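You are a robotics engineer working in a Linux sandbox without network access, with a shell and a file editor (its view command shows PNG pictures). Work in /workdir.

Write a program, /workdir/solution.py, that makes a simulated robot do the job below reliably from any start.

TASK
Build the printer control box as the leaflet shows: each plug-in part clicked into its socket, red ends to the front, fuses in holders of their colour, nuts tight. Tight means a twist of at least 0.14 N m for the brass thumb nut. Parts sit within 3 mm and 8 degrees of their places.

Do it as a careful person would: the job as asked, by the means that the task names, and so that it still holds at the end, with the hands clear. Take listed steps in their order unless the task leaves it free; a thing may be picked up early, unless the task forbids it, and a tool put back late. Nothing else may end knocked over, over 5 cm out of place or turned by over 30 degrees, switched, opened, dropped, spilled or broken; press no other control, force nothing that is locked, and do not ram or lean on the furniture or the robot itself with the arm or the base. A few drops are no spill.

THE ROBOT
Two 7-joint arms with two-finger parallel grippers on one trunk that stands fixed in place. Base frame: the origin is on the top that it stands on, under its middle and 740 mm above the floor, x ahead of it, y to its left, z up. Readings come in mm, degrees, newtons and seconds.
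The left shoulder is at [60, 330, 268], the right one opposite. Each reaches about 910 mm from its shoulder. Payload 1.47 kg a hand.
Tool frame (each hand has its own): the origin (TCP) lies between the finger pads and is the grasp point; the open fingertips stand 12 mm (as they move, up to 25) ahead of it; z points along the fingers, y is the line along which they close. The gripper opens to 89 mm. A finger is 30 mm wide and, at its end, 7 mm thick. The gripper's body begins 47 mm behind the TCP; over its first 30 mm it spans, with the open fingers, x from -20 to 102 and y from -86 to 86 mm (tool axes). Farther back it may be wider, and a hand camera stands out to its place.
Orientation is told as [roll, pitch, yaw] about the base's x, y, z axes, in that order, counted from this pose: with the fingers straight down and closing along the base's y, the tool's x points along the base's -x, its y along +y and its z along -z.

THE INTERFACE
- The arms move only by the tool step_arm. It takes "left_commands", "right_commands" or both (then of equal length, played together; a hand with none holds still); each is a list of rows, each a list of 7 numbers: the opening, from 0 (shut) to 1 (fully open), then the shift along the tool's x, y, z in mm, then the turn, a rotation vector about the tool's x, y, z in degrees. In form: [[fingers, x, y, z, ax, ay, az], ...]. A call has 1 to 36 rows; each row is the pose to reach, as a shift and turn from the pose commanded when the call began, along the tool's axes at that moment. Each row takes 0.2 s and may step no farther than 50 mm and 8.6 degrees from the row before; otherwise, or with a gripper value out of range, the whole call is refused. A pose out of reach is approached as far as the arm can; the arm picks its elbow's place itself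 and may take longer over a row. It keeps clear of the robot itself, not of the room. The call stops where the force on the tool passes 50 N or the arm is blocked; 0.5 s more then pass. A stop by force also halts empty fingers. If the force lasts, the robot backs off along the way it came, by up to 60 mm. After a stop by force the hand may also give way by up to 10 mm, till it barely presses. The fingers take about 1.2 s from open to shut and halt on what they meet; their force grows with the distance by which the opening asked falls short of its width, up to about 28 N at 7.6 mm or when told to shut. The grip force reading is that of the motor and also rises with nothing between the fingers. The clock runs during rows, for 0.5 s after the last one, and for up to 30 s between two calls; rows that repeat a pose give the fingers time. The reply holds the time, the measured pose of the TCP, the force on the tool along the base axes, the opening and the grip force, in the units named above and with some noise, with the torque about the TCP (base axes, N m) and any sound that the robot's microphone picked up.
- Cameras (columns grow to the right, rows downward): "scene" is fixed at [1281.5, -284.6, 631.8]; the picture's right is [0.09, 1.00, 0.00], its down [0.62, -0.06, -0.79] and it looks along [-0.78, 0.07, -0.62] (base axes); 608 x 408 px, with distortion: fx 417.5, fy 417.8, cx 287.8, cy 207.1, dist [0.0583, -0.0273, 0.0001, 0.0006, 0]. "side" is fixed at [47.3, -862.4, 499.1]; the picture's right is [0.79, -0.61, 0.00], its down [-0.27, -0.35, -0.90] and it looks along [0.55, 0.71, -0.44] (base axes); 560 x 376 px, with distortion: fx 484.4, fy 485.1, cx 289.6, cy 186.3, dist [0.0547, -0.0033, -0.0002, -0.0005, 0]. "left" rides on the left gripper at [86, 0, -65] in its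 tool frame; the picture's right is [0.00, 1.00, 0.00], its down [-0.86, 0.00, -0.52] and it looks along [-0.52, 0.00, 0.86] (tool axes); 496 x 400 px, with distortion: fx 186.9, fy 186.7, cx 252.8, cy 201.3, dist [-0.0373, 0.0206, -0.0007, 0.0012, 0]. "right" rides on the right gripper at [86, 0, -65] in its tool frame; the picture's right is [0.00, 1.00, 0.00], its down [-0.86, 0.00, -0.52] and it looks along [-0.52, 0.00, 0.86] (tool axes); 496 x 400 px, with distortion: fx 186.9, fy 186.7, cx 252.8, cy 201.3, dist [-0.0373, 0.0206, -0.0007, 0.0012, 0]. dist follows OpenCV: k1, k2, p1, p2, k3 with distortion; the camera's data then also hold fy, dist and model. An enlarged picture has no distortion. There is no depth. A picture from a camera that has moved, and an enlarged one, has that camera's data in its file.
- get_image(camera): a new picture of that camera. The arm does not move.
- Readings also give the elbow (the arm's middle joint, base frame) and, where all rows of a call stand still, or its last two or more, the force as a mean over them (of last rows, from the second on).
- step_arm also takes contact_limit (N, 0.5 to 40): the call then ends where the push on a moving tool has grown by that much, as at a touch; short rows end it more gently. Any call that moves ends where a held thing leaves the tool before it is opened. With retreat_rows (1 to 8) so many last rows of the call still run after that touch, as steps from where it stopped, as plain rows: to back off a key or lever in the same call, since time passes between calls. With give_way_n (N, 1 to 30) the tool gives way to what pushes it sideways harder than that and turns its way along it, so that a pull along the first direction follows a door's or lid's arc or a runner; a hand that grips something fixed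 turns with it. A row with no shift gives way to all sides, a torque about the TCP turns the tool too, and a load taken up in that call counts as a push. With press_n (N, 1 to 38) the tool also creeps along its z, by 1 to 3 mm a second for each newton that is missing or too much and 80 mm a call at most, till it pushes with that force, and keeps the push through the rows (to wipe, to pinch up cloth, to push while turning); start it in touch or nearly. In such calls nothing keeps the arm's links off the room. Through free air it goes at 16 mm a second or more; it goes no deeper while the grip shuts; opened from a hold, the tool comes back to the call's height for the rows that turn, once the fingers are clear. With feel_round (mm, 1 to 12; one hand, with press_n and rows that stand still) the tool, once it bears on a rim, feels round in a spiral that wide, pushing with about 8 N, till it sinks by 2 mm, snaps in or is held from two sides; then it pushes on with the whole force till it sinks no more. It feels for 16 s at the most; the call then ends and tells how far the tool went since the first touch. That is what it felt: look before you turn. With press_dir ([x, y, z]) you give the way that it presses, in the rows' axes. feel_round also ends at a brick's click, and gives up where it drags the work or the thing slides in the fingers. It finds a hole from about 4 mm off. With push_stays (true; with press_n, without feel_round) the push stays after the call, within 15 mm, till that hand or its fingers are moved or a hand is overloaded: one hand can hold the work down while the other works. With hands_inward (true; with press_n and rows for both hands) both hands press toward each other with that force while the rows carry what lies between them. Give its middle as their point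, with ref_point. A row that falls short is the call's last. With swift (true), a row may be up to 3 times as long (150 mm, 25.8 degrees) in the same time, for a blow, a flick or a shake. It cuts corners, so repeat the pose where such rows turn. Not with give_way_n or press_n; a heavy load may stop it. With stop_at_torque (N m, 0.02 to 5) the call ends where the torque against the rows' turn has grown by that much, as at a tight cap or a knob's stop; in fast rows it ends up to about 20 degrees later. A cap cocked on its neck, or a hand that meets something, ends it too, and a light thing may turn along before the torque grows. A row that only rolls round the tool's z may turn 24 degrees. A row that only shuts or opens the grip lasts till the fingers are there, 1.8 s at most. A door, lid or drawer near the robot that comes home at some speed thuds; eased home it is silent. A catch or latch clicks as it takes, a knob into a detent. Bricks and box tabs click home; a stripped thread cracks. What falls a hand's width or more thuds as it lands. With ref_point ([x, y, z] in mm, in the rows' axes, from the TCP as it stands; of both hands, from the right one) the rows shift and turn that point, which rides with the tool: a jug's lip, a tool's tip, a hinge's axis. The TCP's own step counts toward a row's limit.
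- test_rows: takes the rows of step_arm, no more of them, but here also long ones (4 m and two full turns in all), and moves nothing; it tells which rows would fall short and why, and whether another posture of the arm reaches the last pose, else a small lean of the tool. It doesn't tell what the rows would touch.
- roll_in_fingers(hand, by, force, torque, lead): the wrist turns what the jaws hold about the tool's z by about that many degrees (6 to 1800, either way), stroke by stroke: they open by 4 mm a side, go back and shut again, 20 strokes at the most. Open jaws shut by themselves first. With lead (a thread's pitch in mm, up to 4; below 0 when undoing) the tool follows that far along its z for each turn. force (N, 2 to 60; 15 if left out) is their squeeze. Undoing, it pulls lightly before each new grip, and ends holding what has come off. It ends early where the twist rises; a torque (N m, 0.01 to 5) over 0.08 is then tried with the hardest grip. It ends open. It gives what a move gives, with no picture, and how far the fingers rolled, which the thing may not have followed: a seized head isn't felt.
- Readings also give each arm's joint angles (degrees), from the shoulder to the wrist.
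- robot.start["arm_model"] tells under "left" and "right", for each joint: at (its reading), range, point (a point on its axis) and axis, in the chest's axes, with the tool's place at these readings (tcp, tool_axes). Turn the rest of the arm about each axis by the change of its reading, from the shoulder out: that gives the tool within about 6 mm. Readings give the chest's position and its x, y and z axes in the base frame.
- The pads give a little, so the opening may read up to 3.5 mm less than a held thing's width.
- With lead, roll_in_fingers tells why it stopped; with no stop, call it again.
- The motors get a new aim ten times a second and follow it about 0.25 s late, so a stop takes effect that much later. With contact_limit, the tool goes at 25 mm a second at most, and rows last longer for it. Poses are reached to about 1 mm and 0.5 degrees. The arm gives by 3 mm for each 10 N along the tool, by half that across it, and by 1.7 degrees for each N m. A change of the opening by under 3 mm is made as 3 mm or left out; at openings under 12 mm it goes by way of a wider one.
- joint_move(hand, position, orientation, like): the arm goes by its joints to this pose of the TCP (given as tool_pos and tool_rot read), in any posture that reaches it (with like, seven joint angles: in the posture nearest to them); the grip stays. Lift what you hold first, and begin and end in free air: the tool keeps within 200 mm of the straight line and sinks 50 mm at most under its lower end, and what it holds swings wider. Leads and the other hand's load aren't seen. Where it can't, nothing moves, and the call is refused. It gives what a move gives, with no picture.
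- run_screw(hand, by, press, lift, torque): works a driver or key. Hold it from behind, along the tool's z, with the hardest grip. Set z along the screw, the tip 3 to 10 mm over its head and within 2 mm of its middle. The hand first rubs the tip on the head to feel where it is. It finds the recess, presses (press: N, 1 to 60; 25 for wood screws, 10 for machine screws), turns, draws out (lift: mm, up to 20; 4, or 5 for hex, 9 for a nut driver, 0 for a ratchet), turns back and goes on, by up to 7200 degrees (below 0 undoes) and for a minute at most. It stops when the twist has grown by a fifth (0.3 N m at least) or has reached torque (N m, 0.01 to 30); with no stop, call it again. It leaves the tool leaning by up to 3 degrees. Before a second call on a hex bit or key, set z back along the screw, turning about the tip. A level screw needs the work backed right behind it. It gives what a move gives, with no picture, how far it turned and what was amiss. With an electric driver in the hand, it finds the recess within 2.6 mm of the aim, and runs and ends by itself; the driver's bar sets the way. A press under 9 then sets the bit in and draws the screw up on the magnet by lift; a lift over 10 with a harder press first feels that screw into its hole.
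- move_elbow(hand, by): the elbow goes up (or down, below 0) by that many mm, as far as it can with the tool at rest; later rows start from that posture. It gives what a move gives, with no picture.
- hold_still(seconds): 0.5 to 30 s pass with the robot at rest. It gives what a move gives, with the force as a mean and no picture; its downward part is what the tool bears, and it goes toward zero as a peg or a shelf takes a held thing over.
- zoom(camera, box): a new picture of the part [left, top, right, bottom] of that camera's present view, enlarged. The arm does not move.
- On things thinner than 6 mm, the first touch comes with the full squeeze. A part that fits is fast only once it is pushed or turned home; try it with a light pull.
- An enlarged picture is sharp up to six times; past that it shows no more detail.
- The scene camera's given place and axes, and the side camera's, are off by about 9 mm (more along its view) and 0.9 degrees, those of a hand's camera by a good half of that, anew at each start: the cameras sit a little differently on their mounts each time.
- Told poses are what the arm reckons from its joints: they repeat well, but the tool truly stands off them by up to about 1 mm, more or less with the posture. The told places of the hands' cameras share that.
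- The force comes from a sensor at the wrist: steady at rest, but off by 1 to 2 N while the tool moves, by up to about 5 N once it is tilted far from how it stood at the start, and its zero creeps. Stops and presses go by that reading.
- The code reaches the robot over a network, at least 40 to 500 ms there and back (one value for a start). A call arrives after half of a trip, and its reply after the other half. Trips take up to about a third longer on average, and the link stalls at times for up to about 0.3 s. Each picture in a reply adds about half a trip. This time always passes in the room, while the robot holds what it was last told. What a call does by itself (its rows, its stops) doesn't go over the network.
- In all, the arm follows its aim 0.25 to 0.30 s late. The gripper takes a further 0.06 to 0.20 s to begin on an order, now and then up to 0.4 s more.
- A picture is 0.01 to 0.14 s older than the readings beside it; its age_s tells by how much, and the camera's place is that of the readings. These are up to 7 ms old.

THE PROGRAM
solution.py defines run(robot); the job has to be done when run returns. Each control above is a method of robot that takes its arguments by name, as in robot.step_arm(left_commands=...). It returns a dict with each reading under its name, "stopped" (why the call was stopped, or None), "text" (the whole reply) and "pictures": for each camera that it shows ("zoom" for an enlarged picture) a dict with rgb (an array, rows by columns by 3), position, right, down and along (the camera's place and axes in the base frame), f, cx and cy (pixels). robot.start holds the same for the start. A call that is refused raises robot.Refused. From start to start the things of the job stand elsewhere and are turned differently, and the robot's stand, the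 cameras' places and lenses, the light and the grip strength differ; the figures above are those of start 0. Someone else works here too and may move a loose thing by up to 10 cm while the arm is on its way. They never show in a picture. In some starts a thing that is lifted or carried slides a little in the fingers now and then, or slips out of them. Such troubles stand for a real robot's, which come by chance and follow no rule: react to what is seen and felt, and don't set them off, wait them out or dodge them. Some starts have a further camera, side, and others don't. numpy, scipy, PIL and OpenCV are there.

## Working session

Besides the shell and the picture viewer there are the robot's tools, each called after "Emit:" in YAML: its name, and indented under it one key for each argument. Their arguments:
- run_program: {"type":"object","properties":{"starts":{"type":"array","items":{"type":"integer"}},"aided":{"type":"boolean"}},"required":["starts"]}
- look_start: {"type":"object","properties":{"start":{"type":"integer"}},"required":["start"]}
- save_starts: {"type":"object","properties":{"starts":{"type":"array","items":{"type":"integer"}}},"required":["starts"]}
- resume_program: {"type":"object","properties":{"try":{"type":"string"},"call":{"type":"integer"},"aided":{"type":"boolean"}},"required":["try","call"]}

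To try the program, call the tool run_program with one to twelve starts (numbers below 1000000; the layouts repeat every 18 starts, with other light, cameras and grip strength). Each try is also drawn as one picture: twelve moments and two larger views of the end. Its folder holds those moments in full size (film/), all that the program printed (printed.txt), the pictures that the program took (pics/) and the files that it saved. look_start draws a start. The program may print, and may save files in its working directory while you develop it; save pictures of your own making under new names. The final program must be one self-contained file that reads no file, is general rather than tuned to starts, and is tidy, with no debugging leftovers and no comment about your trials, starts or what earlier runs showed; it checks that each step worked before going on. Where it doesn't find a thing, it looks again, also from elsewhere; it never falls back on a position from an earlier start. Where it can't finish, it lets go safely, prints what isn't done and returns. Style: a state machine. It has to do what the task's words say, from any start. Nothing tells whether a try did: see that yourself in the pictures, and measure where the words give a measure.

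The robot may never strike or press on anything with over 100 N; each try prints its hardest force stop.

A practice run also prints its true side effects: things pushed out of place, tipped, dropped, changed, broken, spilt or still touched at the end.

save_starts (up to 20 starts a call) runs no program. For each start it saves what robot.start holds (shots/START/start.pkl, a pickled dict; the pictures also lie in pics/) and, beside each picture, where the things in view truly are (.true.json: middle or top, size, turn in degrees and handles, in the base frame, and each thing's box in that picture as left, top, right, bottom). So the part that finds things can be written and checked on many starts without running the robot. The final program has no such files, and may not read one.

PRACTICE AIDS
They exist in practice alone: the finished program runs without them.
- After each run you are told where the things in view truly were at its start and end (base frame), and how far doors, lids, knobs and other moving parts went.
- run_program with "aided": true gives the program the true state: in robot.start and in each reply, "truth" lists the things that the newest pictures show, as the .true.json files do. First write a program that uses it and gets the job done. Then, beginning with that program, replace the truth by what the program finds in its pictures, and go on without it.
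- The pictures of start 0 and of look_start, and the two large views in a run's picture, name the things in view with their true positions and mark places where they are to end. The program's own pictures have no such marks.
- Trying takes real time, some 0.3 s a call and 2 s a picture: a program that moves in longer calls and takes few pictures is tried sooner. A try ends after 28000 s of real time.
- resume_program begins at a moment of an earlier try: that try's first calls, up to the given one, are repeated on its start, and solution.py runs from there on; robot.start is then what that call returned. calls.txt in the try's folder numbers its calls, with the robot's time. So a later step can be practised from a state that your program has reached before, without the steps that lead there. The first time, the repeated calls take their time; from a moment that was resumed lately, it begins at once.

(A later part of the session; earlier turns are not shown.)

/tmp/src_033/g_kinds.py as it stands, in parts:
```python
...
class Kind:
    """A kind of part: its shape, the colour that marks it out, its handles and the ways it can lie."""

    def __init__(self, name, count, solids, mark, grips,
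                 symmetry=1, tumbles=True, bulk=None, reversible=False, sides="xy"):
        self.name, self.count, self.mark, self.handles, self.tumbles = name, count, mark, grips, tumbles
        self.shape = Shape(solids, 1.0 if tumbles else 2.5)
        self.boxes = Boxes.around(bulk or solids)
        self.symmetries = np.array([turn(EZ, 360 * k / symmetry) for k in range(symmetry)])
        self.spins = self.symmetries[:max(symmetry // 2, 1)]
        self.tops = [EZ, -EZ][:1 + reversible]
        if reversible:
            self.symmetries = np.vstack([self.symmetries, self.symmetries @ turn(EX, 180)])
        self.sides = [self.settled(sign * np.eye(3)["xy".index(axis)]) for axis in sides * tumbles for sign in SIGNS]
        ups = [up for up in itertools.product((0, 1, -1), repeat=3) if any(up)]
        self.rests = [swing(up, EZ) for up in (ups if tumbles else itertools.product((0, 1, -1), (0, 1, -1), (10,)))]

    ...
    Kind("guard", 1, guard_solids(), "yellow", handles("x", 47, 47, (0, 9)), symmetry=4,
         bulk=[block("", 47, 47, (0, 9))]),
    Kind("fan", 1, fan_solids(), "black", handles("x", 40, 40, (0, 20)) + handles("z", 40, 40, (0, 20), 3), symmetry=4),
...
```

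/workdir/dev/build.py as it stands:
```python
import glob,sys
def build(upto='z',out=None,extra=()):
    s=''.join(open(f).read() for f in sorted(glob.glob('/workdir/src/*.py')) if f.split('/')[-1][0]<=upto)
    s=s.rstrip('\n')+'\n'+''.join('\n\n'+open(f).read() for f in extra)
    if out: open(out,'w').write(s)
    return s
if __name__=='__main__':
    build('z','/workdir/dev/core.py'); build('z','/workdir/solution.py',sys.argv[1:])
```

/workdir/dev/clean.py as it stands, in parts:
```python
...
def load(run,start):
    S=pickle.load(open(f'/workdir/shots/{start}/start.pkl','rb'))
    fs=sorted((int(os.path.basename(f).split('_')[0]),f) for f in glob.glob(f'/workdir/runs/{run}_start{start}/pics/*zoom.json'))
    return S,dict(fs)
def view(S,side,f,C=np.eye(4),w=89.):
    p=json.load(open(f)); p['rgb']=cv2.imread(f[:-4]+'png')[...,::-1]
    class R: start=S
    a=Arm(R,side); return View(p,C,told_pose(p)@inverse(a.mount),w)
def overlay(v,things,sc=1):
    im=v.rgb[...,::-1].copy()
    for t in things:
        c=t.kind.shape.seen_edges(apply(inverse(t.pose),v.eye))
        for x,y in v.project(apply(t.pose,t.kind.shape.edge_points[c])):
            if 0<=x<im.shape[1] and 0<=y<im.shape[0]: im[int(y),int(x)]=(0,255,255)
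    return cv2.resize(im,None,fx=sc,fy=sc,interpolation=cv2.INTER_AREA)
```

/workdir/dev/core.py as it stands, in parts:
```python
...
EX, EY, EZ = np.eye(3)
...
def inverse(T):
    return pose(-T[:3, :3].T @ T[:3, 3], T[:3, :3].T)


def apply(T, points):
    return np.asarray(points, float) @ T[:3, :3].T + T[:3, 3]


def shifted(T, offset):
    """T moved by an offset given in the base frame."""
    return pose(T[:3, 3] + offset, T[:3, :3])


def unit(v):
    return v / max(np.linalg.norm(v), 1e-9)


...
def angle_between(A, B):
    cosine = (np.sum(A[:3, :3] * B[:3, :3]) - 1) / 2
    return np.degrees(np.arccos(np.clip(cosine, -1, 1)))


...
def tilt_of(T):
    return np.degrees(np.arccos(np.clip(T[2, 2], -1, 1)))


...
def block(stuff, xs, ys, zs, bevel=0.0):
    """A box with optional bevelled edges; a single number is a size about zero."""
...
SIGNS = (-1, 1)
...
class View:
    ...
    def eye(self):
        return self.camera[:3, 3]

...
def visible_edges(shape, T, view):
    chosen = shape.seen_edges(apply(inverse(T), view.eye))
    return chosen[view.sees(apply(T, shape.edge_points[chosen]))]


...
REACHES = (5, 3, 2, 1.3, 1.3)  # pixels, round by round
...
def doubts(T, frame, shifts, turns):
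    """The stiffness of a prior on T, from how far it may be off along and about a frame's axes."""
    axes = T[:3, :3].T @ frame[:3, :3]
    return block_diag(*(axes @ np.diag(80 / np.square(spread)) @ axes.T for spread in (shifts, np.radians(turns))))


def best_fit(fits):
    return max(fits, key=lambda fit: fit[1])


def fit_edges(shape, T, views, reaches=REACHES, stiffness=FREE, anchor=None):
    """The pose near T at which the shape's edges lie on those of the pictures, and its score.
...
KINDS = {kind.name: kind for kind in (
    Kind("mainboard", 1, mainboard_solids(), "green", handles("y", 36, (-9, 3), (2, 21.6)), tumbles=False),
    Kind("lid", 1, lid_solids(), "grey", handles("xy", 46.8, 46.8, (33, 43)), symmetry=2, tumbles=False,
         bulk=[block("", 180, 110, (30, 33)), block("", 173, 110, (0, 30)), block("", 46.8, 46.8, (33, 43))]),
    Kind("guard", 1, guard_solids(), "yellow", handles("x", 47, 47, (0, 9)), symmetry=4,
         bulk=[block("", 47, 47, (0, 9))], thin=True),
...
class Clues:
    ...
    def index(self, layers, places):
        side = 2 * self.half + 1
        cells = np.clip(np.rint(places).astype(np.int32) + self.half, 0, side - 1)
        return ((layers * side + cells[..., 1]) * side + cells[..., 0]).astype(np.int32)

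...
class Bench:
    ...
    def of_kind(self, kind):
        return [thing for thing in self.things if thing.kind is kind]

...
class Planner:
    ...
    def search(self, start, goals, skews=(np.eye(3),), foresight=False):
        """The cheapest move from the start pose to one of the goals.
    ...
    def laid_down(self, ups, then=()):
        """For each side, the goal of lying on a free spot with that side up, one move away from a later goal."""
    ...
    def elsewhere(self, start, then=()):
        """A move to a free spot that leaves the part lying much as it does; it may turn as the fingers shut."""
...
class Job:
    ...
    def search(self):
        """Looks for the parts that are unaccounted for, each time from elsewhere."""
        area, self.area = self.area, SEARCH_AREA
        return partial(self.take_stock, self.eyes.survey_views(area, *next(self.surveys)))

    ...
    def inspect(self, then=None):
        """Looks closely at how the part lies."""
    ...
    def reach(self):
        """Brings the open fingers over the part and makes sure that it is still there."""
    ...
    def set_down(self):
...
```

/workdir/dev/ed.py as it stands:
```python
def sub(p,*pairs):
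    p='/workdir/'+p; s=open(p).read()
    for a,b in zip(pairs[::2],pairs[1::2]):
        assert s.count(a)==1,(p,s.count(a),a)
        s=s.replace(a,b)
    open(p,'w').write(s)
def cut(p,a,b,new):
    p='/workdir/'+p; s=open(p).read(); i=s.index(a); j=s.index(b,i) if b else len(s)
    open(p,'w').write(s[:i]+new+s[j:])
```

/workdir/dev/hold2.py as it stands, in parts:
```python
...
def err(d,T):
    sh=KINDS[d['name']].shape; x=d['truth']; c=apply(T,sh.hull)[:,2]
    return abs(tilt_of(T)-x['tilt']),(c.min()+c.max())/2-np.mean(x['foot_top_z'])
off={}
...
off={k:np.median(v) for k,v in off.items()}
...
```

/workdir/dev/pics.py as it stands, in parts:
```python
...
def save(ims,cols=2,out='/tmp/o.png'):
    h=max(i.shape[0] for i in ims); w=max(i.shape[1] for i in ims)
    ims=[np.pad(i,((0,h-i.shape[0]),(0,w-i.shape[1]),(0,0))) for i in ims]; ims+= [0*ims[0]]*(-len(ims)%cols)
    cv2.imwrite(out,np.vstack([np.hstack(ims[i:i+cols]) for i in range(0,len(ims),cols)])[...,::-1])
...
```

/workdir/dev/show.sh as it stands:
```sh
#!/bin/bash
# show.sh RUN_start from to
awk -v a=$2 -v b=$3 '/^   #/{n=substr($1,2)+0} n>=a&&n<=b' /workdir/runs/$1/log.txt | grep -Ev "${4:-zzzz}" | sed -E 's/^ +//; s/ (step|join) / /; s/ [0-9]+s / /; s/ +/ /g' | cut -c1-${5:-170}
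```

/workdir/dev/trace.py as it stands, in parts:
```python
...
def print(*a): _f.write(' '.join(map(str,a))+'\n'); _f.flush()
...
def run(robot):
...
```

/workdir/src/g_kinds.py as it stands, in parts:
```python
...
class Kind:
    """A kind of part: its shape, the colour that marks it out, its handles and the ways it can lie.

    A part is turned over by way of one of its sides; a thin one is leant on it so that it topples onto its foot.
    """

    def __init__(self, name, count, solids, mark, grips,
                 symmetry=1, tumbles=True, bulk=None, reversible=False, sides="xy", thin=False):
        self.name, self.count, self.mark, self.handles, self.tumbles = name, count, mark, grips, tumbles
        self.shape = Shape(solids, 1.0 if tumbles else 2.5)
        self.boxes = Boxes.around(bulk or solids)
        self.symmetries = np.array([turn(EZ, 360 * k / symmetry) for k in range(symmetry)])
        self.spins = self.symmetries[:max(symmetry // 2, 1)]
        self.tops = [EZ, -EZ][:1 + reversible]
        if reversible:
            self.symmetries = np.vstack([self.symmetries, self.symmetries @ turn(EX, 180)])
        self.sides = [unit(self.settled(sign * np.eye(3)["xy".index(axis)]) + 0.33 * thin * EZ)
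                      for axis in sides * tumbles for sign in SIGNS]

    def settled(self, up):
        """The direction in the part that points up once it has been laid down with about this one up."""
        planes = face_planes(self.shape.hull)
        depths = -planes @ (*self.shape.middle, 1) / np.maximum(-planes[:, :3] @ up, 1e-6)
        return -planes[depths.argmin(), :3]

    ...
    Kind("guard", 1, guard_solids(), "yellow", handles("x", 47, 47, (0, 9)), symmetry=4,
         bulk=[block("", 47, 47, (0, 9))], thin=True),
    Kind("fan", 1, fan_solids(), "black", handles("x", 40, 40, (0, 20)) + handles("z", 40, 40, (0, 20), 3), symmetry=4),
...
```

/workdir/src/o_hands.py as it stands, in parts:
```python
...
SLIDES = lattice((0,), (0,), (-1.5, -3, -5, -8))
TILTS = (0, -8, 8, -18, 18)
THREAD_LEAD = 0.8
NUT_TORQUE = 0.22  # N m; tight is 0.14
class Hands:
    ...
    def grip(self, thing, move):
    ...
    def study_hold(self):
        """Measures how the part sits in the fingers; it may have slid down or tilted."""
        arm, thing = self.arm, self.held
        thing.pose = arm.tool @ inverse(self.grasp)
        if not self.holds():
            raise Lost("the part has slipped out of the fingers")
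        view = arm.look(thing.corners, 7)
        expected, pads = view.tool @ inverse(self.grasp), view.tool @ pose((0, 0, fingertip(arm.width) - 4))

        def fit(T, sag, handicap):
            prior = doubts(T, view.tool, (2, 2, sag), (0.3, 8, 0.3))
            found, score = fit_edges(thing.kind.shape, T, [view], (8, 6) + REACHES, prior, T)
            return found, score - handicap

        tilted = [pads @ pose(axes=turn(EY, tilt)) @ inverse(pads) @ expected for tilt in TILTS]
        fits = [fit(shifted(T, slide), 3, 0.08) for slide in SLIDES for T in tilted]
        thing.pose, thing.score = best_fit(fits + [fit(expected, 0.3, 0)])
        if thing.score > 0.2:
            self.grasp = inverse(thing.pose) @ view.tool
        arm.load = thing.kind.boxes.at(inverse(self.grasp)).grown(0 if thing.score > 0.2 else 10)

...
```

```bash
cd /workdir && cat > /tmp/h4.py <<'E'
from hold2 import *
T=[d for d in D if d['truth']]; N=[d for d in D if not d['truth']]
def feats(L):
    A=lambda fn:np.array([[fn(f,d) for f in d['F']] for d in L])
    return dict(s=A(lambda f,d:f['s']),sd=A(lambda f,d:f['sd']),col=A(lambda f,d:f['col']),n=A(lambda f,d:f['n']),nd=A(lambda f,d:f['nd']),ang=A(lambda f,d:angle_between(f['T'],d['T0'])),
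      sl=A(lambda f,d:np.linalg.norm(apply(f['T'],KINDS[d['name']].shape.middle)-apply(d['T0'],KINDS[d['name']].shape.middle))))
X,Y=feats(T),feats(N); E=np.array([[np.abs(np.array(err(d,f['T']))-(0,off[d['run']])) for f in d['F']] for d in T])
pickle.dump((X,Y,E),open('/tmp/h4.pkl','wb'))
E
dev/py /tmp/h4.py; cat > /tmp/h5.py <<'E'
import pickle,numpy as np,itertools
X,Y,E=pickle.load(open('/tmp/h4.pkl','rb')); alt=np.arange(21)>0; R=[]
for key,h,a,b,c,mask in itertools.product(('s','sd'),(0,.03,.06),(0,.01,.02,.03,.05),(0,.01,.02,.03),(0,.4),(0,1)):
    f=lambda X:np.argmax(X[key]-h*alt-a*X['ang']-b*X['sl']+c*X['col']-9*mask*(alt&(np.arange(21)%5!=1)),1)
    e=E[np.arange(len(E)),f(X)]; big=(Y['ang'][np.arange(len(Y['s'])),f(Y)]>7).sum()
    R.append((np.mean(np.maximum(np.hypot(e[:,0]/2.5,e[:,1])-1,0)),f'{key} h{h} a{a} b{b} c{c} untilted{mask}: a>3 {np.sum(e[:,0]>3)} a>5 {np.sum(e[:,0]>5)} a>9 {np.sum(e[:,0]>9)} z>1.5 {np.sum(e[:,1]>1.5)} z>2.5 {np.sum(e[:,1]>2.5)} z>4 {np.sum(e[:,1]>4)} big {big}'))
R.sort()
for r in R[:8]+[r for r in R if ' c0 ' in r[1]][:5]+[r for r in R if r[1].startswith('s ') and ' c0 ' in r[1]][:6]+[r for r in R if r[1].startswith('s ') and ' c0 untilted1' in r[1]][:4]+[r for r in R if r[1].startswith('s h0.06 a0 b0 c0 untilted0')]: print(f'{r[0]:.4f}',r[1])
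E
python3 /tmp/h5.py
```

```text
2276 1916
0.0880 sd h0.06 a0.01 b0.03 c0.4 untilted0: a>3 46 a>5 19 a>9 3 z>1.5 73 z>2.5 10 z>4 3 big 8
0.0896 sd h0.06 a0.02 b0.03 c0.4 untilted0: a>3 47 a>5 20 a>9 3 z>1.5 73 z>2.5 11 z>4 3 big 4
0.0898 sd h0.03 a0.02 b0.03 c0 untilted0: a>3 46 a>5 19 a>9 3 z>1.5 74 z>2.5 11 z>4 3 big 4
0.0906 sd h0.06 a0.01 b0.03 c0 untilted0: a>3 48 a>5 21 a>9 3 z>1.5 75 z>2.5 11 z>4 3 big 6
0.0906 sd h0.03 a0 b0.03 c0.4 untilted1: a>3 50 a>5 19 a>9 3 z>1.5 72 z>2.5 10 z>4 4 big 5
0.0907 sd h0.06 a0 b0.02 c0.4 untilted1: a>3 49 a>5 19 a>9 3 z>1.5 73 z>2.5 10 z>4 3 big 5
0.0911 sd h0.06 a0.01 b0.03 c0.4 untilted1: a>3 48 a>5 20 a>9 3 z>1.5 74 z>2.5 10 z>4 4 big 5
0.0911 sd h0.03 a0.01 b0.03 c0.4 untilted1: a>3 48 a>5 19 a>9 3 z>1.5 73 z>2.5 11 z>4 4 big 5
0.0898 sd h0.03 a0.02 b0.03 c0 untilted0: a>3 46 a>5 19 a>9 3 z>1.5 74 z>2.5 11 z>4 3 big 4
0.0906 sd h0.06 a0.01 b0.03 c0 untilted0: a>3 48 a>5 21 a>9 3 z>1.5 75 z>2.5 11 z>4 3 big 6
0.0912 sd h0.06 a0.02 b0.03 c0 untilted0: a>3 47 a>5 21 a>9 3 z>1.5 76 z>2.5 12 z>4 3 big 2
0.0912 sd h0.03 a0 b0.03 c0 untilted1: a>3 49 a>5 18 a>9 3 z>1.5 74 z>2.5 11 z>4 4 big 5
0.0916 sd h0.06 a0.03 b0.03 c0 untilted0: a>3 48 a>5 21 a>9 3 z>1.5 76 z>2.5 11 z>4 3 big 1
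0.0917 s h0.06 a0.03 b0.03 c0 untilted0: a>3 48 a>5 22 a>9 3 z>1.5 75 z>2.5 11 z>4 3 big 5
0.0926 s h0.06 a0.03 b0.02 c0 untilted1: a>3 49 a>5 20 a>9 3 z>1.5 76 z>2.5 11 z>4 4 big 3
0.0926 s h0.06 a0.03 b0.03 c0 untilted1: a>3 48 a>5 20 a>9 3 z>1.5 76 z>2.5 12 z>4 4 big 1
0.0934 s h0.06 a0.02 b0.02 c0 untilted1: a>3 50 a>5 21 a>9 3 z>1.5 76 z>2.5 11 z>4 4 big 3
0.0937 s h0.06 a0.01 b0.02 c0 untilted1: a>3 52 a>5 22 a>9 3 z>1.5 76 z>2.5 10 z>4 3 big 5
0.0941 s h0.03 a0.02 b0.03 c0 untilted1: a>3 50 a>5 20 a>9 3 z>1.5 79 z>2.5 10 z>4 4 big 3
0.0926 s h0.06 a0.03 b0.02 c0 untilted1: a>3 49 a>5 20 a>9 3 z>1.5 76 z>2.5 11 z>4 4 big 3
0.0926 s h0.06 a0.03 b0.03 c0 untilted1: a>3 48 a>5 20 a>9 3 z>1.5 76 z>2.5 12 z>4 4 big 1
0.0934 s h0.06 a0.02 b0.02 c0 untilted1: a>3 50 a>5 21 a>9 3 z>1.5 76 z>2.5 11 z>4 4 big 3
0.0937 s h0.06 a0.01 b0.02 c0 untilted1: a>3 52 a>5 22 a>9 3 z>1.5 76 z>2.5 10 z>4 3 big 5
0.1959 s h0.06 a0 b0 c0 untilted0: a>3 89 a>5 56 a>9 12 z>1.5 115 z>2.5 40 z>4 23 big 23
```

```bash
cd /workdir && PYTHONPATH=dev python3 - <<'E'
from ed import sub,cut
cut('src/o_hands.py','        expected, pads = view.tool @ inverse(self.grasp)','        if thing.score > 0.2:\n            self.grasp','''        thing.pose = view.tool @ inverse(self.grasp)

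        def fit(T, sag, handicap):
            prior = doubts(T, view.tool, (2, 2, sag), (0.3, 8, 0.3))
            found, score = fit_edges(thing.kind.shape, T, [view], (8, 6) + REACHES, prior, T)
            slide = np.linalg.norm(apply(found, thing.kind.shape.middle) - thing.middle)
            return found, score - handicap - 0.02 * (slide + angle_between(found, thing.pose)), score - handicap

        fits = [fit(thing.pose, 0.3, 0)] + [fit(shifted(thing.pose, slide), 3, 0.06) for slide in SLIDES]
        thing.pose, _, thing.score = best_fit(fits)
''')
sub('src/o_hands.py','TILTS = (0, -8, 8, -18, 18)\n','',
'"""Measures how the part sits in the fingers; it may have slid down or tilted."""','"""Measures how the part sits in the fingers; the farther it seems to have slid, the better it has to fit."""')
E
cat > /tmp/h6.py <<'E'
from hold2 import *
for d in D:
    m=KINDS[d['name']].shape.middle
    ks=[0,1,6,11,16]; sc=[d['F'][k]['s']-.06*(k>0)-.02*(angle_between(d['F'][k]['T'],d['T0'])+np.linalg.norm(apply(d['F'][k]['T'],m)-apply(d['T0'],m))) for k in ks]; i=ks[np.argmax(sc)]; f=d['F'][i]
    ang=angle_between(f['T'],d['T0']); sl=np.linalg.norm(apply(f['T'],m)-apply(d['T0'],m))
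    if ang>4.5 or sl>3.2: print(d['run'],d['n'],d['name'],d['first'],i,f"ang {ang:.1f} sl {sl:.1f} s{f['s']:.2f} stay{d['F'][0]['s']:.2f}",d['truth'] and np.round(np.array(err(d,f['T']))-(0,off[d['run']]),1))
E
dev/py /tmp/h6.py
```

```text
2276 1916
025_start187 57 driver False 6 ang 3.9 sl 3.4 s0.57 stay0.45 [ 3.2 -0.7]
027_start204 198 yellow fuse False 11 ang 1.8 sl 3.5 s0.53 stay0.22 [ 0.5 -0.1]
027_start206 73 driver False 1 ang 5.1 sl 0.8 s0.58 stay0.39 [ 3.1 -0.8]
027_start212 95 driver True 0 ang 4.7 sl 0.8 s0.69 stay0.69 [ 4.2 -1.1]
027_start212 96 driver False 11 ang 8.1 sl 4.4 s0.61 stay0.30 [ 5.9 -0.9]
027_start215 329 guard True 6 ang 2.7 sl 5.1 s0.26 stay0.18 []
027_start215 330 guard False 0 ang 6.1 sl 0.5 s0.18 stay0.18 []
028_start221 122 driver False 11 ang 1.0 sl 5.6 s0.42 stay0.19 [ 4.7 -2.5]
028_start229 100 driver False 6 ang 0.5 sl 3.3 s0.61 stay0.38 [0.5 0.1]
028_start241 173 driver False 6 ang 1.7 sl 4.6 s0.64 stay0.23 [ 0.3 -0.2]
028_start251 192 terminal False 6 ang 1.8 sl 3.7 s0.52 stay0.33 [0.1 0.9]
028_start251 399 guard True 1 ang 8.2 sl 2.3 s0.61 stay0.54 []
028_start251 400 guard False 11 ang 0.2 sl 5.7 s0.21 stay0.18 []
035_start722 284 guard True 6 ang 6.7 sl 2.6 s0.74 stay0.42 []
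035_start722 291 guard True 6 ang 7.1 sl 2.8 s0.72 stay0.43 []
035_start722 298 guard True 6 ang 6.6 sl 2.6 s0.74 stay0.44 []
035_start722 305 guard True 6 ang 6.8 sl 2.6 s0.73 stay0.44 []
035_start722 312 guard True 6 ang 6.7 sl 2.5 s0.75 stay0.42 []
035_start722 324 guard True 6 ang 6.7 sl 2.5 s0.70 stay0.44 []
035_start722 336 guard True 6 ang 6.6 sl 2.8 s0.73 stay0.45 []
035_start722 343 guard True 6 ang 7.1 sl 2.7 s0.73 stay0.42 []
035_start722 359 guard True 6 ang 6.5 sl 2.5 s0.73 stay0.44 []
035_start722 366 guard True 6 ang 6.5 sl 2.4 s0.71 stay0.42 []
035_start722 375 guard True 6 ang 6.5 sl 2.5 s0.69 stay0.45 []
035_start728 215 relay False 0 ang 4.9 sl 1.6 s0.47 stay0.47 [ 0.1 -0.7]
```

```bash
cd /workdir && sed -i "s/sc=\[d\['F'\]\[k\]\['s'\]-.06/sc=[d['F'][k]['sd']-.04/" /tmp/h6.py && dev/py /tmp/h6.py; cat > /tmp/h7.py <<'E'
from hold2 import *
for n in KINDS:
    a=np.array([(d['F'][0]['s'],d['F'][0]['sd']) for d in D if d['name']==n])
    if len(a): print(n,len(a),np.percentile(a[:,0],(1,5,50)),np.percentile(a[:,1],(1,5,50)))
E
dev/py /tmp/h7.py
```

```text
2276 1916
025_start187 57 driver False 6 ang 3.9 sl 3.4 s0.57 stay0.45 [ 3.2 -0.7]
027_start204 198 yellow fuse False 11 ang 1.8 sl 3.5 s0.53 stay0.22 [ 0.5 -0.1]
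027_start212 95 driver True 0 ang 4.7 sl 0.8 s0.69 stay0.69 [ 4.2 -1.1]
027_start215 329 guard True 16 ang 1.1 sl 5.6 s0.24 stay0.18 []
027_start215 330 guard False 0 ang 6.1 sl 0.5 s0.18 stay0.18 []
028_start221 122 driver False 11 ang 1.0 sl 5.6 s0.42 stay0.19 [ 4.7 -2.5]
028_start229 100 driver False 6 ang 0.5 sl 3.3 s0.61 stay0.38 [0.5 0.1]
028_start241 173 driver False 6 ang 1.7 sl 4.6 s0.64 stay0.23 [ 0.3 -0.2]
028_start251 192 terminal False 6 ang 1.8 sl 3.7 s0.52 stay0.33 [0.1 0.9]
028_start251 399 guard True 1 ang 8.2 sl 2.3 s0.61 stay0.54 []
028_start251 400 guard False 11 ang 0.2 sl 5.7 s0.21 stay0.18 []
035_start722 284 guard True 6 ang 6.7 sl 2.6 s0.74 stay0.42 []
035_start722 291 guard True 6 ang 7.1 sl 2.8 s0.72 stay0.43 []
035_start722 298 guard True 6 ang 6.6 sl 2.6 s0.74 stay0.44 []
035_start722 312 guard True 6 ang 6.7 sl 2.5 s0.75 stay0.42 []
035_start722 336 guard True 6 ang 6.6 sl 2.8 s0.73 stay0.45 []
035_start722 343 guard True 6 ang 7.1 sl 2.7 s0.73 stay0.42 []
035_start722 359 guard True 6 ang 6.5 sl 2.5 s0.73 stay0.44 []
035_start722 366 guard True 6 ang 6.5 sl 2.4 s0.71 stay0.42 []
035_start728 215 relay False 1 ang 5.0 sl 1.2 s0.51 stay0.47 [ 0.  -0.3]
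2276 1916
guard 165 [0.18 0.32 0.51] [0.17 0.34 0.53]
fan 99 [0.42 0.48 0.53] [0.38 0.47 0.53]
nut 93 [0.38 0.41 0.46] [0.39 0.4  0.46]
driver 821 [0.19 0.3  0.49] [0.13 0.29 0.49]
relay 186 [0.13 0.34 0.51] [0.14 0.37 0.52]
terminal 428 [0.2  0.27 0.4 ] [0.21 0.28 0.4 ]
red fuse 105 [0.13 0.29 0.5 ] [0.14 0.29 0.49]
yellow fuse 94 [0.25 0.31 0.5 ] [0.24 0.31 0.5 ]
wifi 170 [0.18 0.33 0.48] [0.2  0.34 0.49]
grommet 115 [0.27 0.39 0.52] [0.26 0.36 0.5 ]
```

```bash
cd /workdir && cat > /tmp/h8.py <<'E'
from hold2 import *
from pics import load,view,save
ims=[]
for run,n,ks in(('035_start722',284,(0,6)),('027_start215',329,(0,))):
    p=load(run)[n]; d,=[d for d in D if d['run']==run and d['n']==n]; v=view(p)
    ims+=[cv2.resize(v.rgb,None,fx=1,fy=1)]+[overlay(KINDS['guard'].shape,T,v,1) for T in [d['T0']]*(len(ks)==1)+[d['F'][k]['T'] for k in ks]]
save(ims,3)
E
dev/py /tmp/h8.py
```

```text
2276 1916
```

View /tmp/o.png

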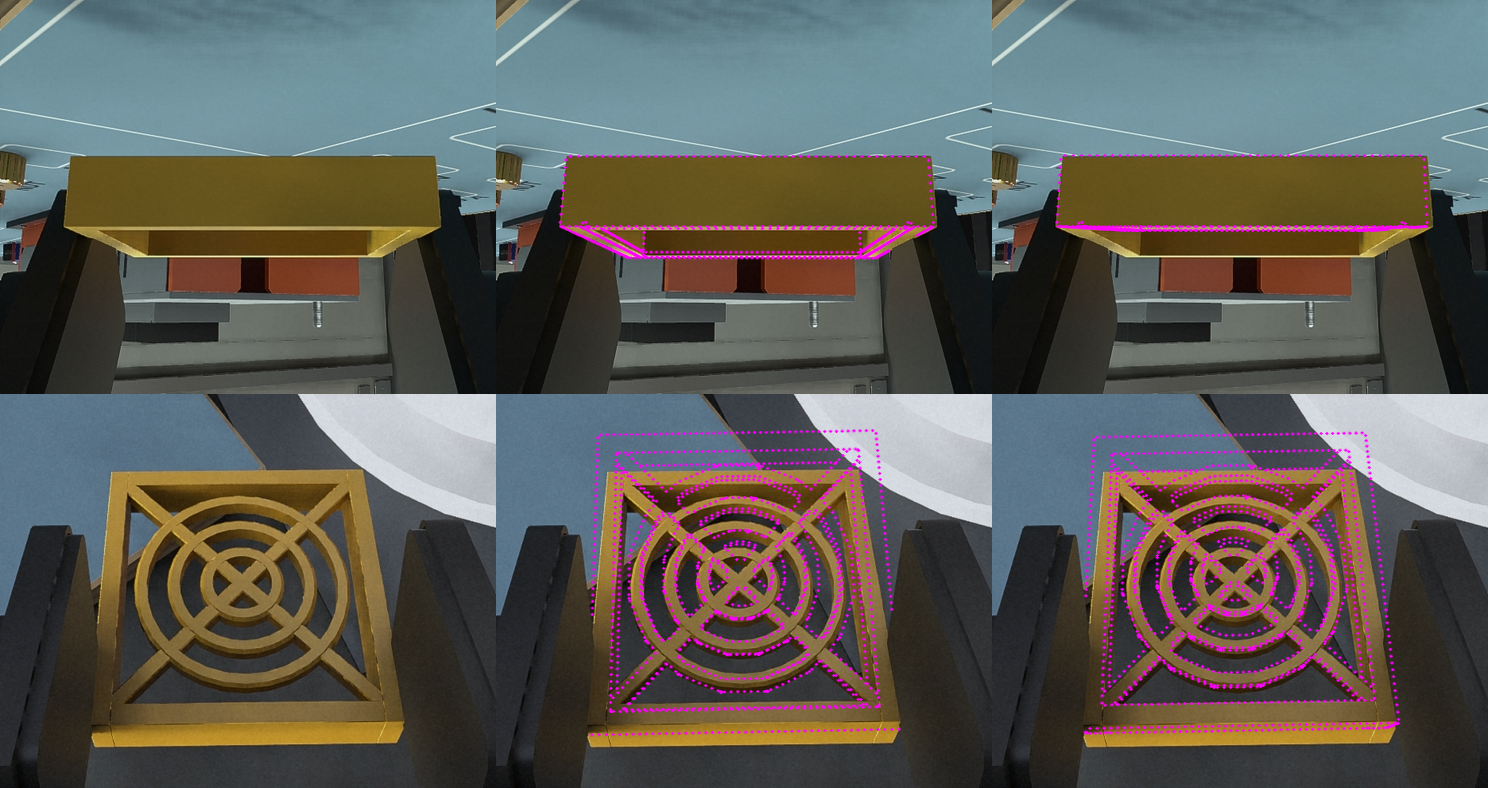

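```bash
cd /workdir && cat > /tmp/h5.py <<'E'
import pickle,numpy as np,itertools
X,Y,E=pickle.load(open('/tmp/h4.pkl','rb')); alt=np.arange(21)>0; R=[]
for Z in X,Y:
    Z['m']=Z['s']*np.minimum(Z['n']/np.maximum(Z['n'][:,:1],1),1); Z['md']=Z['sd']*np.minimum(Z['nd']/np.maximum(Z['nd'][:,:1],1),1); Z['t']=Z['sd']*Z['nd']/np.maximum(Z['nd'][:,:1],1)
    Z['u']=Z['s']*np.minimum(Z['nd']/np.maximum(Z['nd'][:,:1],1),1)
for key,h,a,b,mask in itertools.product(('s','m','md','t','u'),(0,.03,.06),(0,.005,.01,.02,.03),(0,.01,.02,.03),(0,1)):
    f=lambda X:np.argmax(X[key]-h*alt-a*X['ang']-b*X['sl']-9*mask*(alt&(np.arange(21)%5!=1)),1)
    e=E[np.arange(len(E)),f(X)]; big=(Y['ang'][np.arange(len(Y['s'])),f(Y)]>5).sum()
    R.append((np.mean(np.maximum(np.hypot(e[:,0]/2.5,e[:,1])-1,0)),f'{key} h{h} a{a} b{b} untilted{mask}: a>3 {np.sum(e[:,0]>3)} a>5 {np.sum(e[:,0]>5)} a>9 {np.sum(e[:,0]>9)} z>1.5 {np.sum(e[:,1]>1.5)} z>2.5 {np.sum(e[:,1]>2.5)} z>4 {np.sum(e[:,1]>4)} big {big}'))
R.sort()
for k in('s','m','md','t','u'):
  for u in '01':
    for r in [r for r in R if r[1].startswith(k+' ') and 'untilted'+u in r[1]][:2]: print(f'{r[0]:.4f}',r[1])
E
python3 /tmp/h5.py; dev/show.sh 027_start215 0 5000 "^   #" | awk '/== guard/{p=1} p' | head -30
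```

```text
0.0917 s h0.06 a0.03 b0.03 untilted0: a>3 48 a>5 22 a>9 3 z>1.5 75 z>2.5 11 z>4 3 big 7
0.0943 s h0.06 a0.03 b0.02 untilted0: a>3 49 a>5 22 a>9 3 z>1.5 77 z>2.5 12 z>4 4 big 13
0.0926 s h0.06 a0.03 b0.02 untilted1: a>3 49 a>5 20 a>9 3 z>1.5 76 z>2.5 11 z>4 4 big 9
0.0926 s h0.06 a0.03 b0.03 untilted1: a>3 48 a>5 20 a>9 3 z>1.5 76 z>2.5 12 z>4 4 big 5
0.0918 m h0.06 a0.03 b0.03 untilted0: a>3 48 a>5 22 a>9 3 z>1.5 75 z>2.5 11 z>4 3 big 1
0.0948 m h0.06 a0.03 b0.02 untilted0: a>3 49 a>5 22 a>9 3 z>1.5 78 z>2.5 12 z>4 4 big 1
0.0924 m h0.06 a0.03 b0.03 untilted1: a>3 48 a>5 20 a>9 3 z>1.5 75 z>2.5 12 z>4 4 big 2
0.0927 m h0.06 a0.01 b0.02 untilted1: a>3 52 a>5 22 a>9 3 z>1.5 74 z>2.5 10 z>4 3 big 5
0.0899 md h0.03 a0.02 b0.03 untilted0: a>3 46 a>5 19 a>9 3 z>1.5 74 z>2.5 11 z>4 3 big 2
0.0899 md h0.06 a0.02 b0.02 untilted0: a>3 47 a>5 20 a>9 3 z>1.5 74 z>2.5 11 z>4 3 big 2
0.0904 md h0.03 a0 b0.03 untilted1: a>3 48 a>5 19 a>9 3 z>1.5 72 z>2.5 10 z>4 4 big 5
0.0910 md h0.03 a0.005 b0.03 untilted1: a>3 47 a>5 19 a>9 3 z>1.5 73 z>2.5 11 z>4 4 big 5
0.0907 t h0.06 a0.03 b0.03 untilted0: a>3 45 a>5 19 a>9 3 z>1.5 74 z>2.5 12 z>4 3 big 5
0.0923 t h0.06 a0.03 b0.02 untilted0: a>3 44 a>5 19 a>9 3 z>1.5 77 z>2.5 13 z>4 3 big 4
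0.0906 t h0.06 a0.005 b0.03 untilted1: a>3 48 a>5 20 a>9 3 z>1.5 73 z>2.5 11 z>4 4 big 5
0.0910 t h0.06 a0 b0.03 untilted1: a>3 48 a>5 20 a>9 3 z>1.5 73 z>2.5 11 z>4 3 big 5
0.0895 u h0.06 a0.01 b0.02 untilted0: a>3 47 a>5 22 a>9 3 z>1.5 74 z>2.5 9 z>4 3 big 6
0.0895 u h0.06 a0.03 b0.03 untilted0: a>3 45 a>5 20 a>9 3 z>1.5 74 z>2.5 11 z>4 3 big 2
0.0916 u h0.03 a0.005 b0.03 untilted1: a>3 50 a>5 20 a>9 3 z>1.5 75 z>2.5 9 z>4 3 big 5
0.0916 u h0.03 a0.01 b0.03 untilted1: a>3 50 a>5 20 a>9 3 z>1.5 75 z>2.5 9 z>4 4 big 4
== guard call 1261 t 2126 cpu 179
pic 324 close_views
pic 325 close_views
inspect 0.72 (343.8 -154.8 -5.0) t12 y-124
plan w47 open57 44/50 c11.0 -> (-167.9 -97.9 0.0) t0 y-170
REFUSED joint_move was refused: it found no way there; nothing moved [ 11.7 -8.2 1.5 154.2 -13.1 85. -9.6] [ -3. -10. -1. 164. -13. 70. 158.]
REFUSED joint_move was refused: it found no way there; nothing moved [ 2.1 -8.9 2.5 158.7 -12.6 77.4 73.9] [ -3. -10. -1. 164. -13. 70. 158.]
REFUSED joint_move was refused: it found no way there; nothing moved [ -3. -9.8 3.3 161.2 -12.3 73.5 115.3] [ -3. -10. -1. 164. -13. 70. 158.]
REFUSED joint_move was refused: it found no way there; nothing moved [ -3. -9.8 3.3 161.2 -12.3 73.5 115.3] [ -3. -10. 1. 162. -13. 72. 136.]
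guard: joint_move was refused: it found no way there; nothing moved
== guard call 1270 t 2140 cpu 180
pic 326 close_views
pic 327 close_views
inspect 0.76 (343.7 -154.9 -5.1) t12 y-124
plan w47 open57 60/50 c14.6 -> (-167.9 -97.9 0.0) t0 y-170
pic 328 refind
refind True 0.89 d(0.4 -0.2 0.0)(0.1 -0.1 -0.0) (343.3 -155.1 -5.1) t12 y-124
pic 329 study_hold
study_hold 0.19 d(tool)(0.0 0.0 0.0)(0.0 0.0 0.0) w46.8
pic 330 study_hold
study_hold 0.19 d(tool)(0.0 0.0 0.0)(0.0 0.0 0.0) w46.8
guard: the part met something above the board
pic 331 study_hold
study_hold 0.20 d(tool)(0.0 0.0 0.0)(0.0 0.0 0.0) w46.8
pic 332 close_views
pic 333 close_views
inspect 0.76 (-186.2 -25.0 0.0) t0 y171
plan w47 open57 0/0 c1.7 -> guard
pic 334 refind
refind True 0.67 d(-0.3 -0.0 0.0)(-0.0 -0.1 0.0) (-185.8 -25.0 0.0) t0 y171
```

```bash
cd /workdir && PYTHONPATH=dev python3 - <<'E'
from ed import sub,cut
cut('src/o_hands.py','        thing.pose = view.tool @ inverse(self.grasp)\n\n        def fit','        if thing.score > 0.2:\n            self.grasp','''        thing.pose, shape = view.tool @ inverse(self.grasp), thing.kind.shape
        expected = len(visible_edges(shape, thing.pose, view)) + 1

        def fit(T, sag, handicap):
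            prior = doubts(T, view.tool, (2, 2, sag), (0.3, 8, 0.3))
            found, score = fit_edges(shape, T, [view], (8, 6) + REACHES, prior, T)
            shown = min(len(visible_edges(shape, found, view)) / expected, 1)  # a part seen edge-on fits too easily
            change = np.linalg.norm(apply(found, shape.middle) - thing.middle) + 0.7 * angle_between(found, thing.pose)
            return found, score * shown - handicap - 0.025 * change, score

        fits = [fit(thing.pose, 0.3, 0)] + [fit(shifted(thing.pose, slide), 3, 0.05) for slide in SLIDES]
        thing.pose, _, thing.score = best_fit(fits)
''')
sub('src/g_kinds.py',
'''    """A kind of part: its shape, the colour that marks it out, its handles and the ways it can lie.

    A part is turned over by way of one of its sides; a thin one is leant on it so that it topples onto its foot.
    """
''','''    """A kind of part: its shape, the colour that marks it out, its handles and the ways it can lie."""
''',
'''reversible=False, sides="xy", thin=False):''','''reversible=False, sides="xy"):''',
'''        self.sides = [unit(self.settled(sign * np.eye(3)["xy".index(axis)]) + 0.33 * thin * EZ)
                      for axis in sides * tumbles for sign in SIGNS]
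''','''        self.sides = [self.settled(sign * np.eye(3)["xy".index(axis)]) for axis in sides * tumbles for sign in SIGNS]
''',
'''         bulk=[block("", 47, 47, (0, 9))], thin=True),''','''         bulk=[block("", 47, 47, (0, 9))]),''')
E
cat > /tmp/exp.py <<'E'
def experiment(job):
    st=job.find_box
    while st!=job.choose:
        try: st=st()
        except Setback as e: print(e); job.setbacks[None]+=1; st=job.search
    B=job.bench; job.place=B.places[-1]; job.thing=th=B.of_kind(KINDS['guard'])[0]
    for k in range(7):
      try:
        job.inspect()
        if tilt_of(th.pose)>150: break
        P=Planner(job.arm.kinematics,B,th)
        job.move=P.search(th.pose,P.laid_down([-EZ])) or P.search(th.pose,P.laid_down(th.kind.sides)) or P.elsewhere(th.pose)
        job.reach(); job.grip(); job.set_down()
      except Setback as e: print('SETBACK',e)
    print('FLIPPED'); B.places=[p for p in B.places if p.name in('lid','fan','guard')]; job.find_box=job.choose; job.run()
E
python3 dev/build.py && python3 dev/lint.py; python3 dev/build.py dev/trace.py; OMP_NUM_THREADS=1 python3 dev/mock.py 0 2; python3 dev/build.py dev/trace.py /tmp/exp.py
```

```text
2561 lines; >120: 0 >130: 0 >140: 0 max 120 triple blanks 0
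L0: moves 34 slips 0 The control box is built. | END 1663.2968884881475 cpu 50.545290697 MB 178
L2: moves 38 slips 0 The control box is built. | END 1858.8954487649041 cpu 59.002645564 MB 181
```

Emit:
run_program:
  starts: [720,722,727]
  aided: true

```text
start 720: the program ran to its end; ended at 448 s after 273 calls; force stops 0; side effects: none; picture: runs/037_start720/film.png
truly, at the start (base frame, mm): green mainboard middle [332.0, -96.0, 31.0], turned -2.0 degrees; cable grommet middle [464.0, -117.0, 23.0], turned 2.0 degrees; cable grommet middle [496.0, -316.0, 23.0], turned 134.0 degrees; control box lid middle [782.0, -116.0, 33.0], turned -2.0 degrees; stepper driver middle [198.0, -90.0, 19.0], turned 69.0 degrees; stepper driver middle [262.0, -249.0, 19.0], turned 11.0 degrees; stepper driver middle [260.0, -345.0, 7.0], turned 137.0 degrees; stepper driver middle [562.0, -306.0, 19.0], turned 90.0 degrees; stepper driver middle [390.0, -199.0, 23.0], turned -2.0 degrees; terminal block middle [175.0, -200.0, 18.0], turned -14.0 degrees; terminal block middle [353.0, -320.0, 18.0], turned -44.0 degrees; terminal block middle [360.0, -201.0, 18.0], turned 61.0 degrees; red fuse middle [665.0, -281.0, 22.0], turned -2.0 degrees; yellow fuse middle [715.0, -283.0, 22.0], turned -2.0 degrees; wifi module middle [748.0, -332.0, 20.0], turned 45.0 degrees; blue relay middle [914.0, -277.0, 9.0], turned -97.0 degrees
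truly, at the end (base frame, mm): green mainboard middle [332.0, -96.0, 31.0], turned -2.0 degrees; cable grommet middle [464.0, -117.0, 23.0], turned 2.0 degrees; cable grommet middle [496.0, -316.0, 23.0], turned 134.0 degrees; control box lid middle [533.0, -209.0, 49.0], turned -2.0 degrees; stepper driver middle [198.0, -90.0, 19.0], turned 69.0 degrees; stepper driver middle [263.0, -249.0, 19.0], turned 11.0 degrees; stepper driver middle [260.0, -345.0, 7.0], turned 137.0 degrees; stepper driver middle [562.0, -306.0, 19.0], turned 90.0 degrees; stepper driver middle [390.0, -199.0, 23.0], turned -2.0 degrees; terminal block middle [175.0, -200.0, 18.0], turned -14.0 degrees; terminal block middle [353.0, -320.0, 18.0], turned -44.0 degrees; terminal block middle [360.0, -201.0, 18.0], turned 61.0 degrees; red fuse middle [665.0, -281.0, 22.0], turned -2.0 degrees; yellow fuse middle [715.0, -283.0, 22.0], turned -2.0 degrees; wifi module middle [748.0, -332.0, 20.0], turned 45.0 degrees; blue relay middle [914.0, -277.0, 9.0], turned -97.0 degrees

start 722: the program ran to its end; ended at 410 s after 272 calls; force stops 0; side effects: none; picture: runs/037_start722/film.png
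truly, at the start (base frame, mm): green mainboard middle [737.0, 224.0, 23.0], turned -169.0 degrees; cable grommet middle [606.0, 214.0, 15.0], turned 3.0 degrees; cable grommet middle [614.0, 120.0, -2.0], turned -8.0 degrees; control box lid middle [295.0, 138.0, 26.0], turned -169.0 degrees; stepper driver middle [888.0, 353.0, 7.0], turned 16.0 degrees; stepper driver middle [739.0, 323.0, 12.0], turned 126.0 degrees; stepper driver middle [717.0, 438.0, 12.0], turned 42.0 degrees; stepper driver middle [687.0, 336.0, 12.0], turned -117.0 degrees; stepper driver middle [570.0, 380.0, 12.0], turned 86.0 degrees; terminal block middle [848.0, 452.0, 11.0], turned -174.0 degrees; terminal block middle [649.0, 428.0, 11.0], turned 68.0 degrees; terminal block middle [504.0, 380.0, 11.0], turned 144.0 degrees; red fuse middle [371.0, 326.0, 14.0], turned -169.0 degrees; yellow fuse middle [322.0, 316.0, 14.0], turned -169.0 degrees; wifi module middle [177.0, 346.0, 13.0], turned 123.0 degrees; blue relay middle [183.0, 209.0, 12.0], turned -142.0 degrees
truly, at the end (base frame, mm): green mainboard middle [737.0, 224.0, 23.0], turned -169.0 degrees; cable grommet middle [606.0, 214.0, 15.0], turned 3.0 degrees; cable grommet middle [614.0, 120.0, -2.0], turned -8.0 degrees; control box lid middle [517.0, 287.0, 42.0], turned -169.0 degrees; stepper driver middle [888.0, 353.0, 7.0], turned 16.0 degrees; stepper driver middle [739.0, 323.0, 12.0], turned 126.0 degrees; stepper driver middle [717.0, 438.0, 12.0], turned 42.0 degrees; stepper driver middle [687.0, 336.0, 12.0], turned -117.0 degrees; stepper driver middle [570.0, 380.0, 12.0], turned 86.0 degrees; terminal block middle [848.0, 452.0, 11.0], turned -174.0 degrees; terminal block middle [649.0, 428.0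, 11.0], turned 68.0 degrees; terminal block middle [504.0, 380.0, 11.0], turned 144.0 degrees; red fuse middle [371.0, 326.0, 14.0], turned -169.0 degrees; yellow fuse middle [322.0, 316.0, 14.0], turned -169.0 degrees; wifi module middle [177.0, 346.0, 13.0], turned 123.0 degrees; blue relay middle [183.0, 209.0, 12.0], turned -142.0 degrees

start 727: the program ran to its end; ended at 568 s after 307 calls; force stops 0; side effects: none; picture: runs/037_start727/film.png
truly, at the start (base frame, mm): green mainboard middle [340.0, -152.0, 28.0], turned -13.0 degrees; cable grommet middle [465.0, -149.0, 20.0], turned 178.0 degrees; cable grommet middle [586.0, -151.0, 20.0], turned -133.0 degrees; control box lid middle [854.0, -263.0, 31.0], turned -99.0 degrees; stepper driver middle [244.0, -380.0, 10.0], turned -104.0 degrees; stepper driver middle [129.0, -250.0, 7.0], turned 143.0 degrees; stepper driver middle [236.0, -170.0, 17.0], turned -42.0 degrees; stepper driver middle [365.0, -313.0, 17.0], turned -108.0 degrees; stepper driver middle [405.0, -266.0, 17.0], turned 78.0 degrees; terminal block middle [207.0, -299.0, 15.0], turned 178.0 degrees; terminal block middle [480.0, -416.0, 15.0], turned 170.0 degrees; terminal block middle [378.0, -345.0, 15.0], turned 163.0 degrees; red fuse middle [640.0, -416.0, 12.0], turned -170.0 degrees; yellow fuse middle [679.0, -408.0, 19.0], turned -13.0 degrees; wifi module middle [714.0, -498.0, 9.0], turned -65.0 degrees; blue relay middle [833.0, -492.0, 17.0], turned -56.0 degrees
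truly, at the end (base frame, mm): green mainboard middle [340.0, -152.0, 28.0], turned -13.0 degrees; cable grommet middle [465.0, -149.0, 20.0], turned 178.0 degrees; cable grommet middle [586.0, -151.0, 20.0], turned -133.0 degrees; control box lid middle [516.0, -302.0, 47.0], turned -13.0 degrees; stepper driver middle [244.0, -380.0, 10.0], turned -103.0 degrees; stepper driver middle [129.0, -250.0, 7.0], turned 143.0 degrees; stepper driver middle [236.0, -170.0, 17.0], turned -42.0 degrees; stepper driver middle [365.0, -313.0, 17.0], turned -108.0 degrees; stepper driver middle [405.0, -265.0, 17.0], turned 78.0 degrees; terminal block middle [207.0, -299.0, 15.0], turned 178.0 degrees; terminal block middle [480.0, -416.0, 15.0], turned 170.0 degrees; terminal block middle [378.0, -345.0, 15.0], turned 163.0 degrees; red fuse middle [640.0, -416.0, 12.0], turned -169.0 degrees; yellow fuse middle [679.0, -408.0, 19.0], turned -13.0 degrees; wifi module middle [714.0, -498.0, 9.0], turned -65.0 degrees; blue relay middle [789.0, -435.0, 17.0], turned -57.0 degrees
```

```bash
cd /workdir && for s in 720 722 727; do echo "--- $s"; awk '/FLIPPED/{print prev} /inspect/{prev=$0} /== guard/{p=1} p' runs/037_start$s/log.txt | grep -v "^   #\|^   pic\|refind" | cut -c1-120; done
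```

```text
--- 720
  inspect 0.90 (-148.9 -57.2 9.0) t180 y22
== guard call 183 t 287 cpu 56
  inspect 0.91 (-148.8 -56.6 9.0) t180 y22
  plan w47 open57 45/45 c9.7 -> (-146.1 -62.0 23.5) t90 y23
  study_hold 0.43 d(tool)(1.0 -0.4 -0.0)(-0.0 -0.6 0.0) w47.2
  study_hold 0.42 d(tool)(0.1 0.0 -0.1)(-0.0 -0.6 0.0) w47.2
  inspect 0.86 (-147.1 -63.1 23.5) t90 y-157
  plan w47 open57 55/35 c9.1 -> (-27.9 132.1 0.0) t0 y-57
  study_hold 0.50 d(tool)(0.2 -0.8 -0.0)(0.0 -0.0 -0.0) w46.8
  study_hold 0.54 d(tool)(0.0 0.0 -0.0)(-0.0 -0.1 -0.0) w46.8
  inspect 0.99 (-27.0 131.9 -0.0) t0 y-58
  plan w47 open57 0/0 c1.7 -> guard
  study_hold 0.47 d(tool)(-0.2 -0.6 -0.0)(-0.0 -0.6 0.0) w46.8
  study_hold 0.45 d(tool)(0.1 0.0 -0.1)(-0.0 0.2 0.0) w46.8
  insert True calls 5 off(0.1 -0.3 1.9)
== None call 271 t 445 cpu 68
The control box is built.
END 447.7 cpu 68.18801293 MB 405
--- 722
  inspect 0.86 (-27.4 132.3 9.0) t180 y-71
== guard call 184 t 265 cpu 50
  inspect 0.78 (-27.6 131.7 9.0) t180 y109
  plan w47 open57 40/50 c8.3 -> (195.6 135.0 23.5) t90 y-51
  study_hold 0.53 d(tool)(0.4 0.4 0.0)(0.0 -0.1 -0.0) w46.8
  study_hold 0.53 d(tool)(-0.0 0.0 0.0)(0.0 -0.3 -0.0) w46.8
  inspect 0.99 (195.7 135.9 23.5) t90 y129
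  plan w47 open57 50/40 c7.7 -> (192.1 132.1 0.0) t0 y129
  study_hold 0.57 d(tool)(0.6 0.5 0.1)(-0.0 0.3 0.0) w46.8
  study_hold 0.61 d(tool)(-0.0 -0.0 0.0)(-0.0 -0.0 0.0) w46.8
  inspect 0.92 (191.8 131.8 -0.0) t0 y-51
  plan w47 open57 0/0 c1.9 -> guard
  study_hold 0.46 d(tool)(-0.1 0.4 0.0)(-0.0 0.5 0.0) w46.8
  study_hold 0.52 d(tool)(-0.1 0.0 0.0)(-0.0 -0.6 0.0) w46.8
  insert True calls 5 off(-0.6 0.3 1.8)
== None call 270 t 408 cpu 59
The control box is built.
END 410.4 cpu 58.960043513 MB 392
--- 727
  inspect 0.81 (171.7 22.1 9.0) t180 y-166
== guard call 218 t 385 cpu 58
  inspect 0.81 (172.1 22.5 9.0) t180 y-166
  plan w47 open57 55/35 c7.3 -> (172.6 26.6 23.5) t90 y173
  study_hold 0.53 d(tool)(-0.3 0.2 -0.1)(-0.0 0.0 0.0) w46.7
  study_hold 0.49 d(tool)(0.1 0.0 -0.1)(-0.0 -1.3 0.0) w46.7
  inspect 0.74 (172.6 27.5 23.5) t90 y173
  plan w47 open57 35/55 c7.1 -> (172.1 22.1 0.0) t0 y13
  study_hold 0.56 d(tool)(-0.6 0.1 -0.0)(0.0 -0.1 -0.0) w46.7
  study_hold 0.61 d(tool)(0.2 -0.0 -0.1)(0.0 0.8 -0.0) w46.7
  inspect 0.95 (172.2 22.5 -0.0) t0 y-166
  plan w47 open57 0/0 c1.7 -> guard
  study_hold 0.48 d(tool)(-1.1 0.1 -0.1)(-0.0 -0.8 0.0) w46.7
  study_hold 0.51 d(tool)(0.1 0.0 -0.1)(-0.0 0.2 0.0) w46.7
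  insert True calls 5 off(-0.5 -0.0 1.2)
== None call 305 t 564 cpu 73
The control box is built.
END 567.4 cpu 72.910702556 MB 395
```

```bash
cd /workdir && python3 dev/build.py && python3 dev/lint.py && md5sum solution.py && rm -rf /tmp/src_038 && cp -r src /tmp/src_038 && head -30 solution.py && df -h /workdir | tail -1
```

```text
2561 lines; >120: 0 >130: 0 >140: 0 max 120 triple blanks 0
8ca36098af7ead8d4a0c84b18aab180e  solution.py
"""Builds the printer control box in the leaflet's order.

One arm does the work. It finds the box and the parts by fitting their shapes to its hand camera's pictures,
turns each part the right way up, fits it by touch and checks it by ear or by eye. The state machine is Job.
"""
import itertools
import re
from collections import Counter
from contextlib import suppress
from dataclasses import dataclass, field, replace
from functools import cache, cached_property, lru_cache, partial

import cv2
import numpy as np
from scipy import ndimage
from scipy.linalg import block_diag
from scipy.optimize import least_squares
from scipy.spatial import ConvexHull
from scipy.spatial.transform import Rotation

# ----------------------------------------------------------------------------
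# Poses: 4 x 4 matrices, millimetres and degrees
# ----------------------------------------------------------------------------
EX, EY, EZ = np.eye(3)
DOWN = np.diag([-1.0, 1.0, -1.0])  # the tool's axes at roll = pitch = yaw = 0


def turn(axis, degrees):
    return Rotation.from_rotvec(np.asarray(axis, float) * np.radians(degrees)).as_matrix()

/dev/vda        252G   27G   55G  33% /
```

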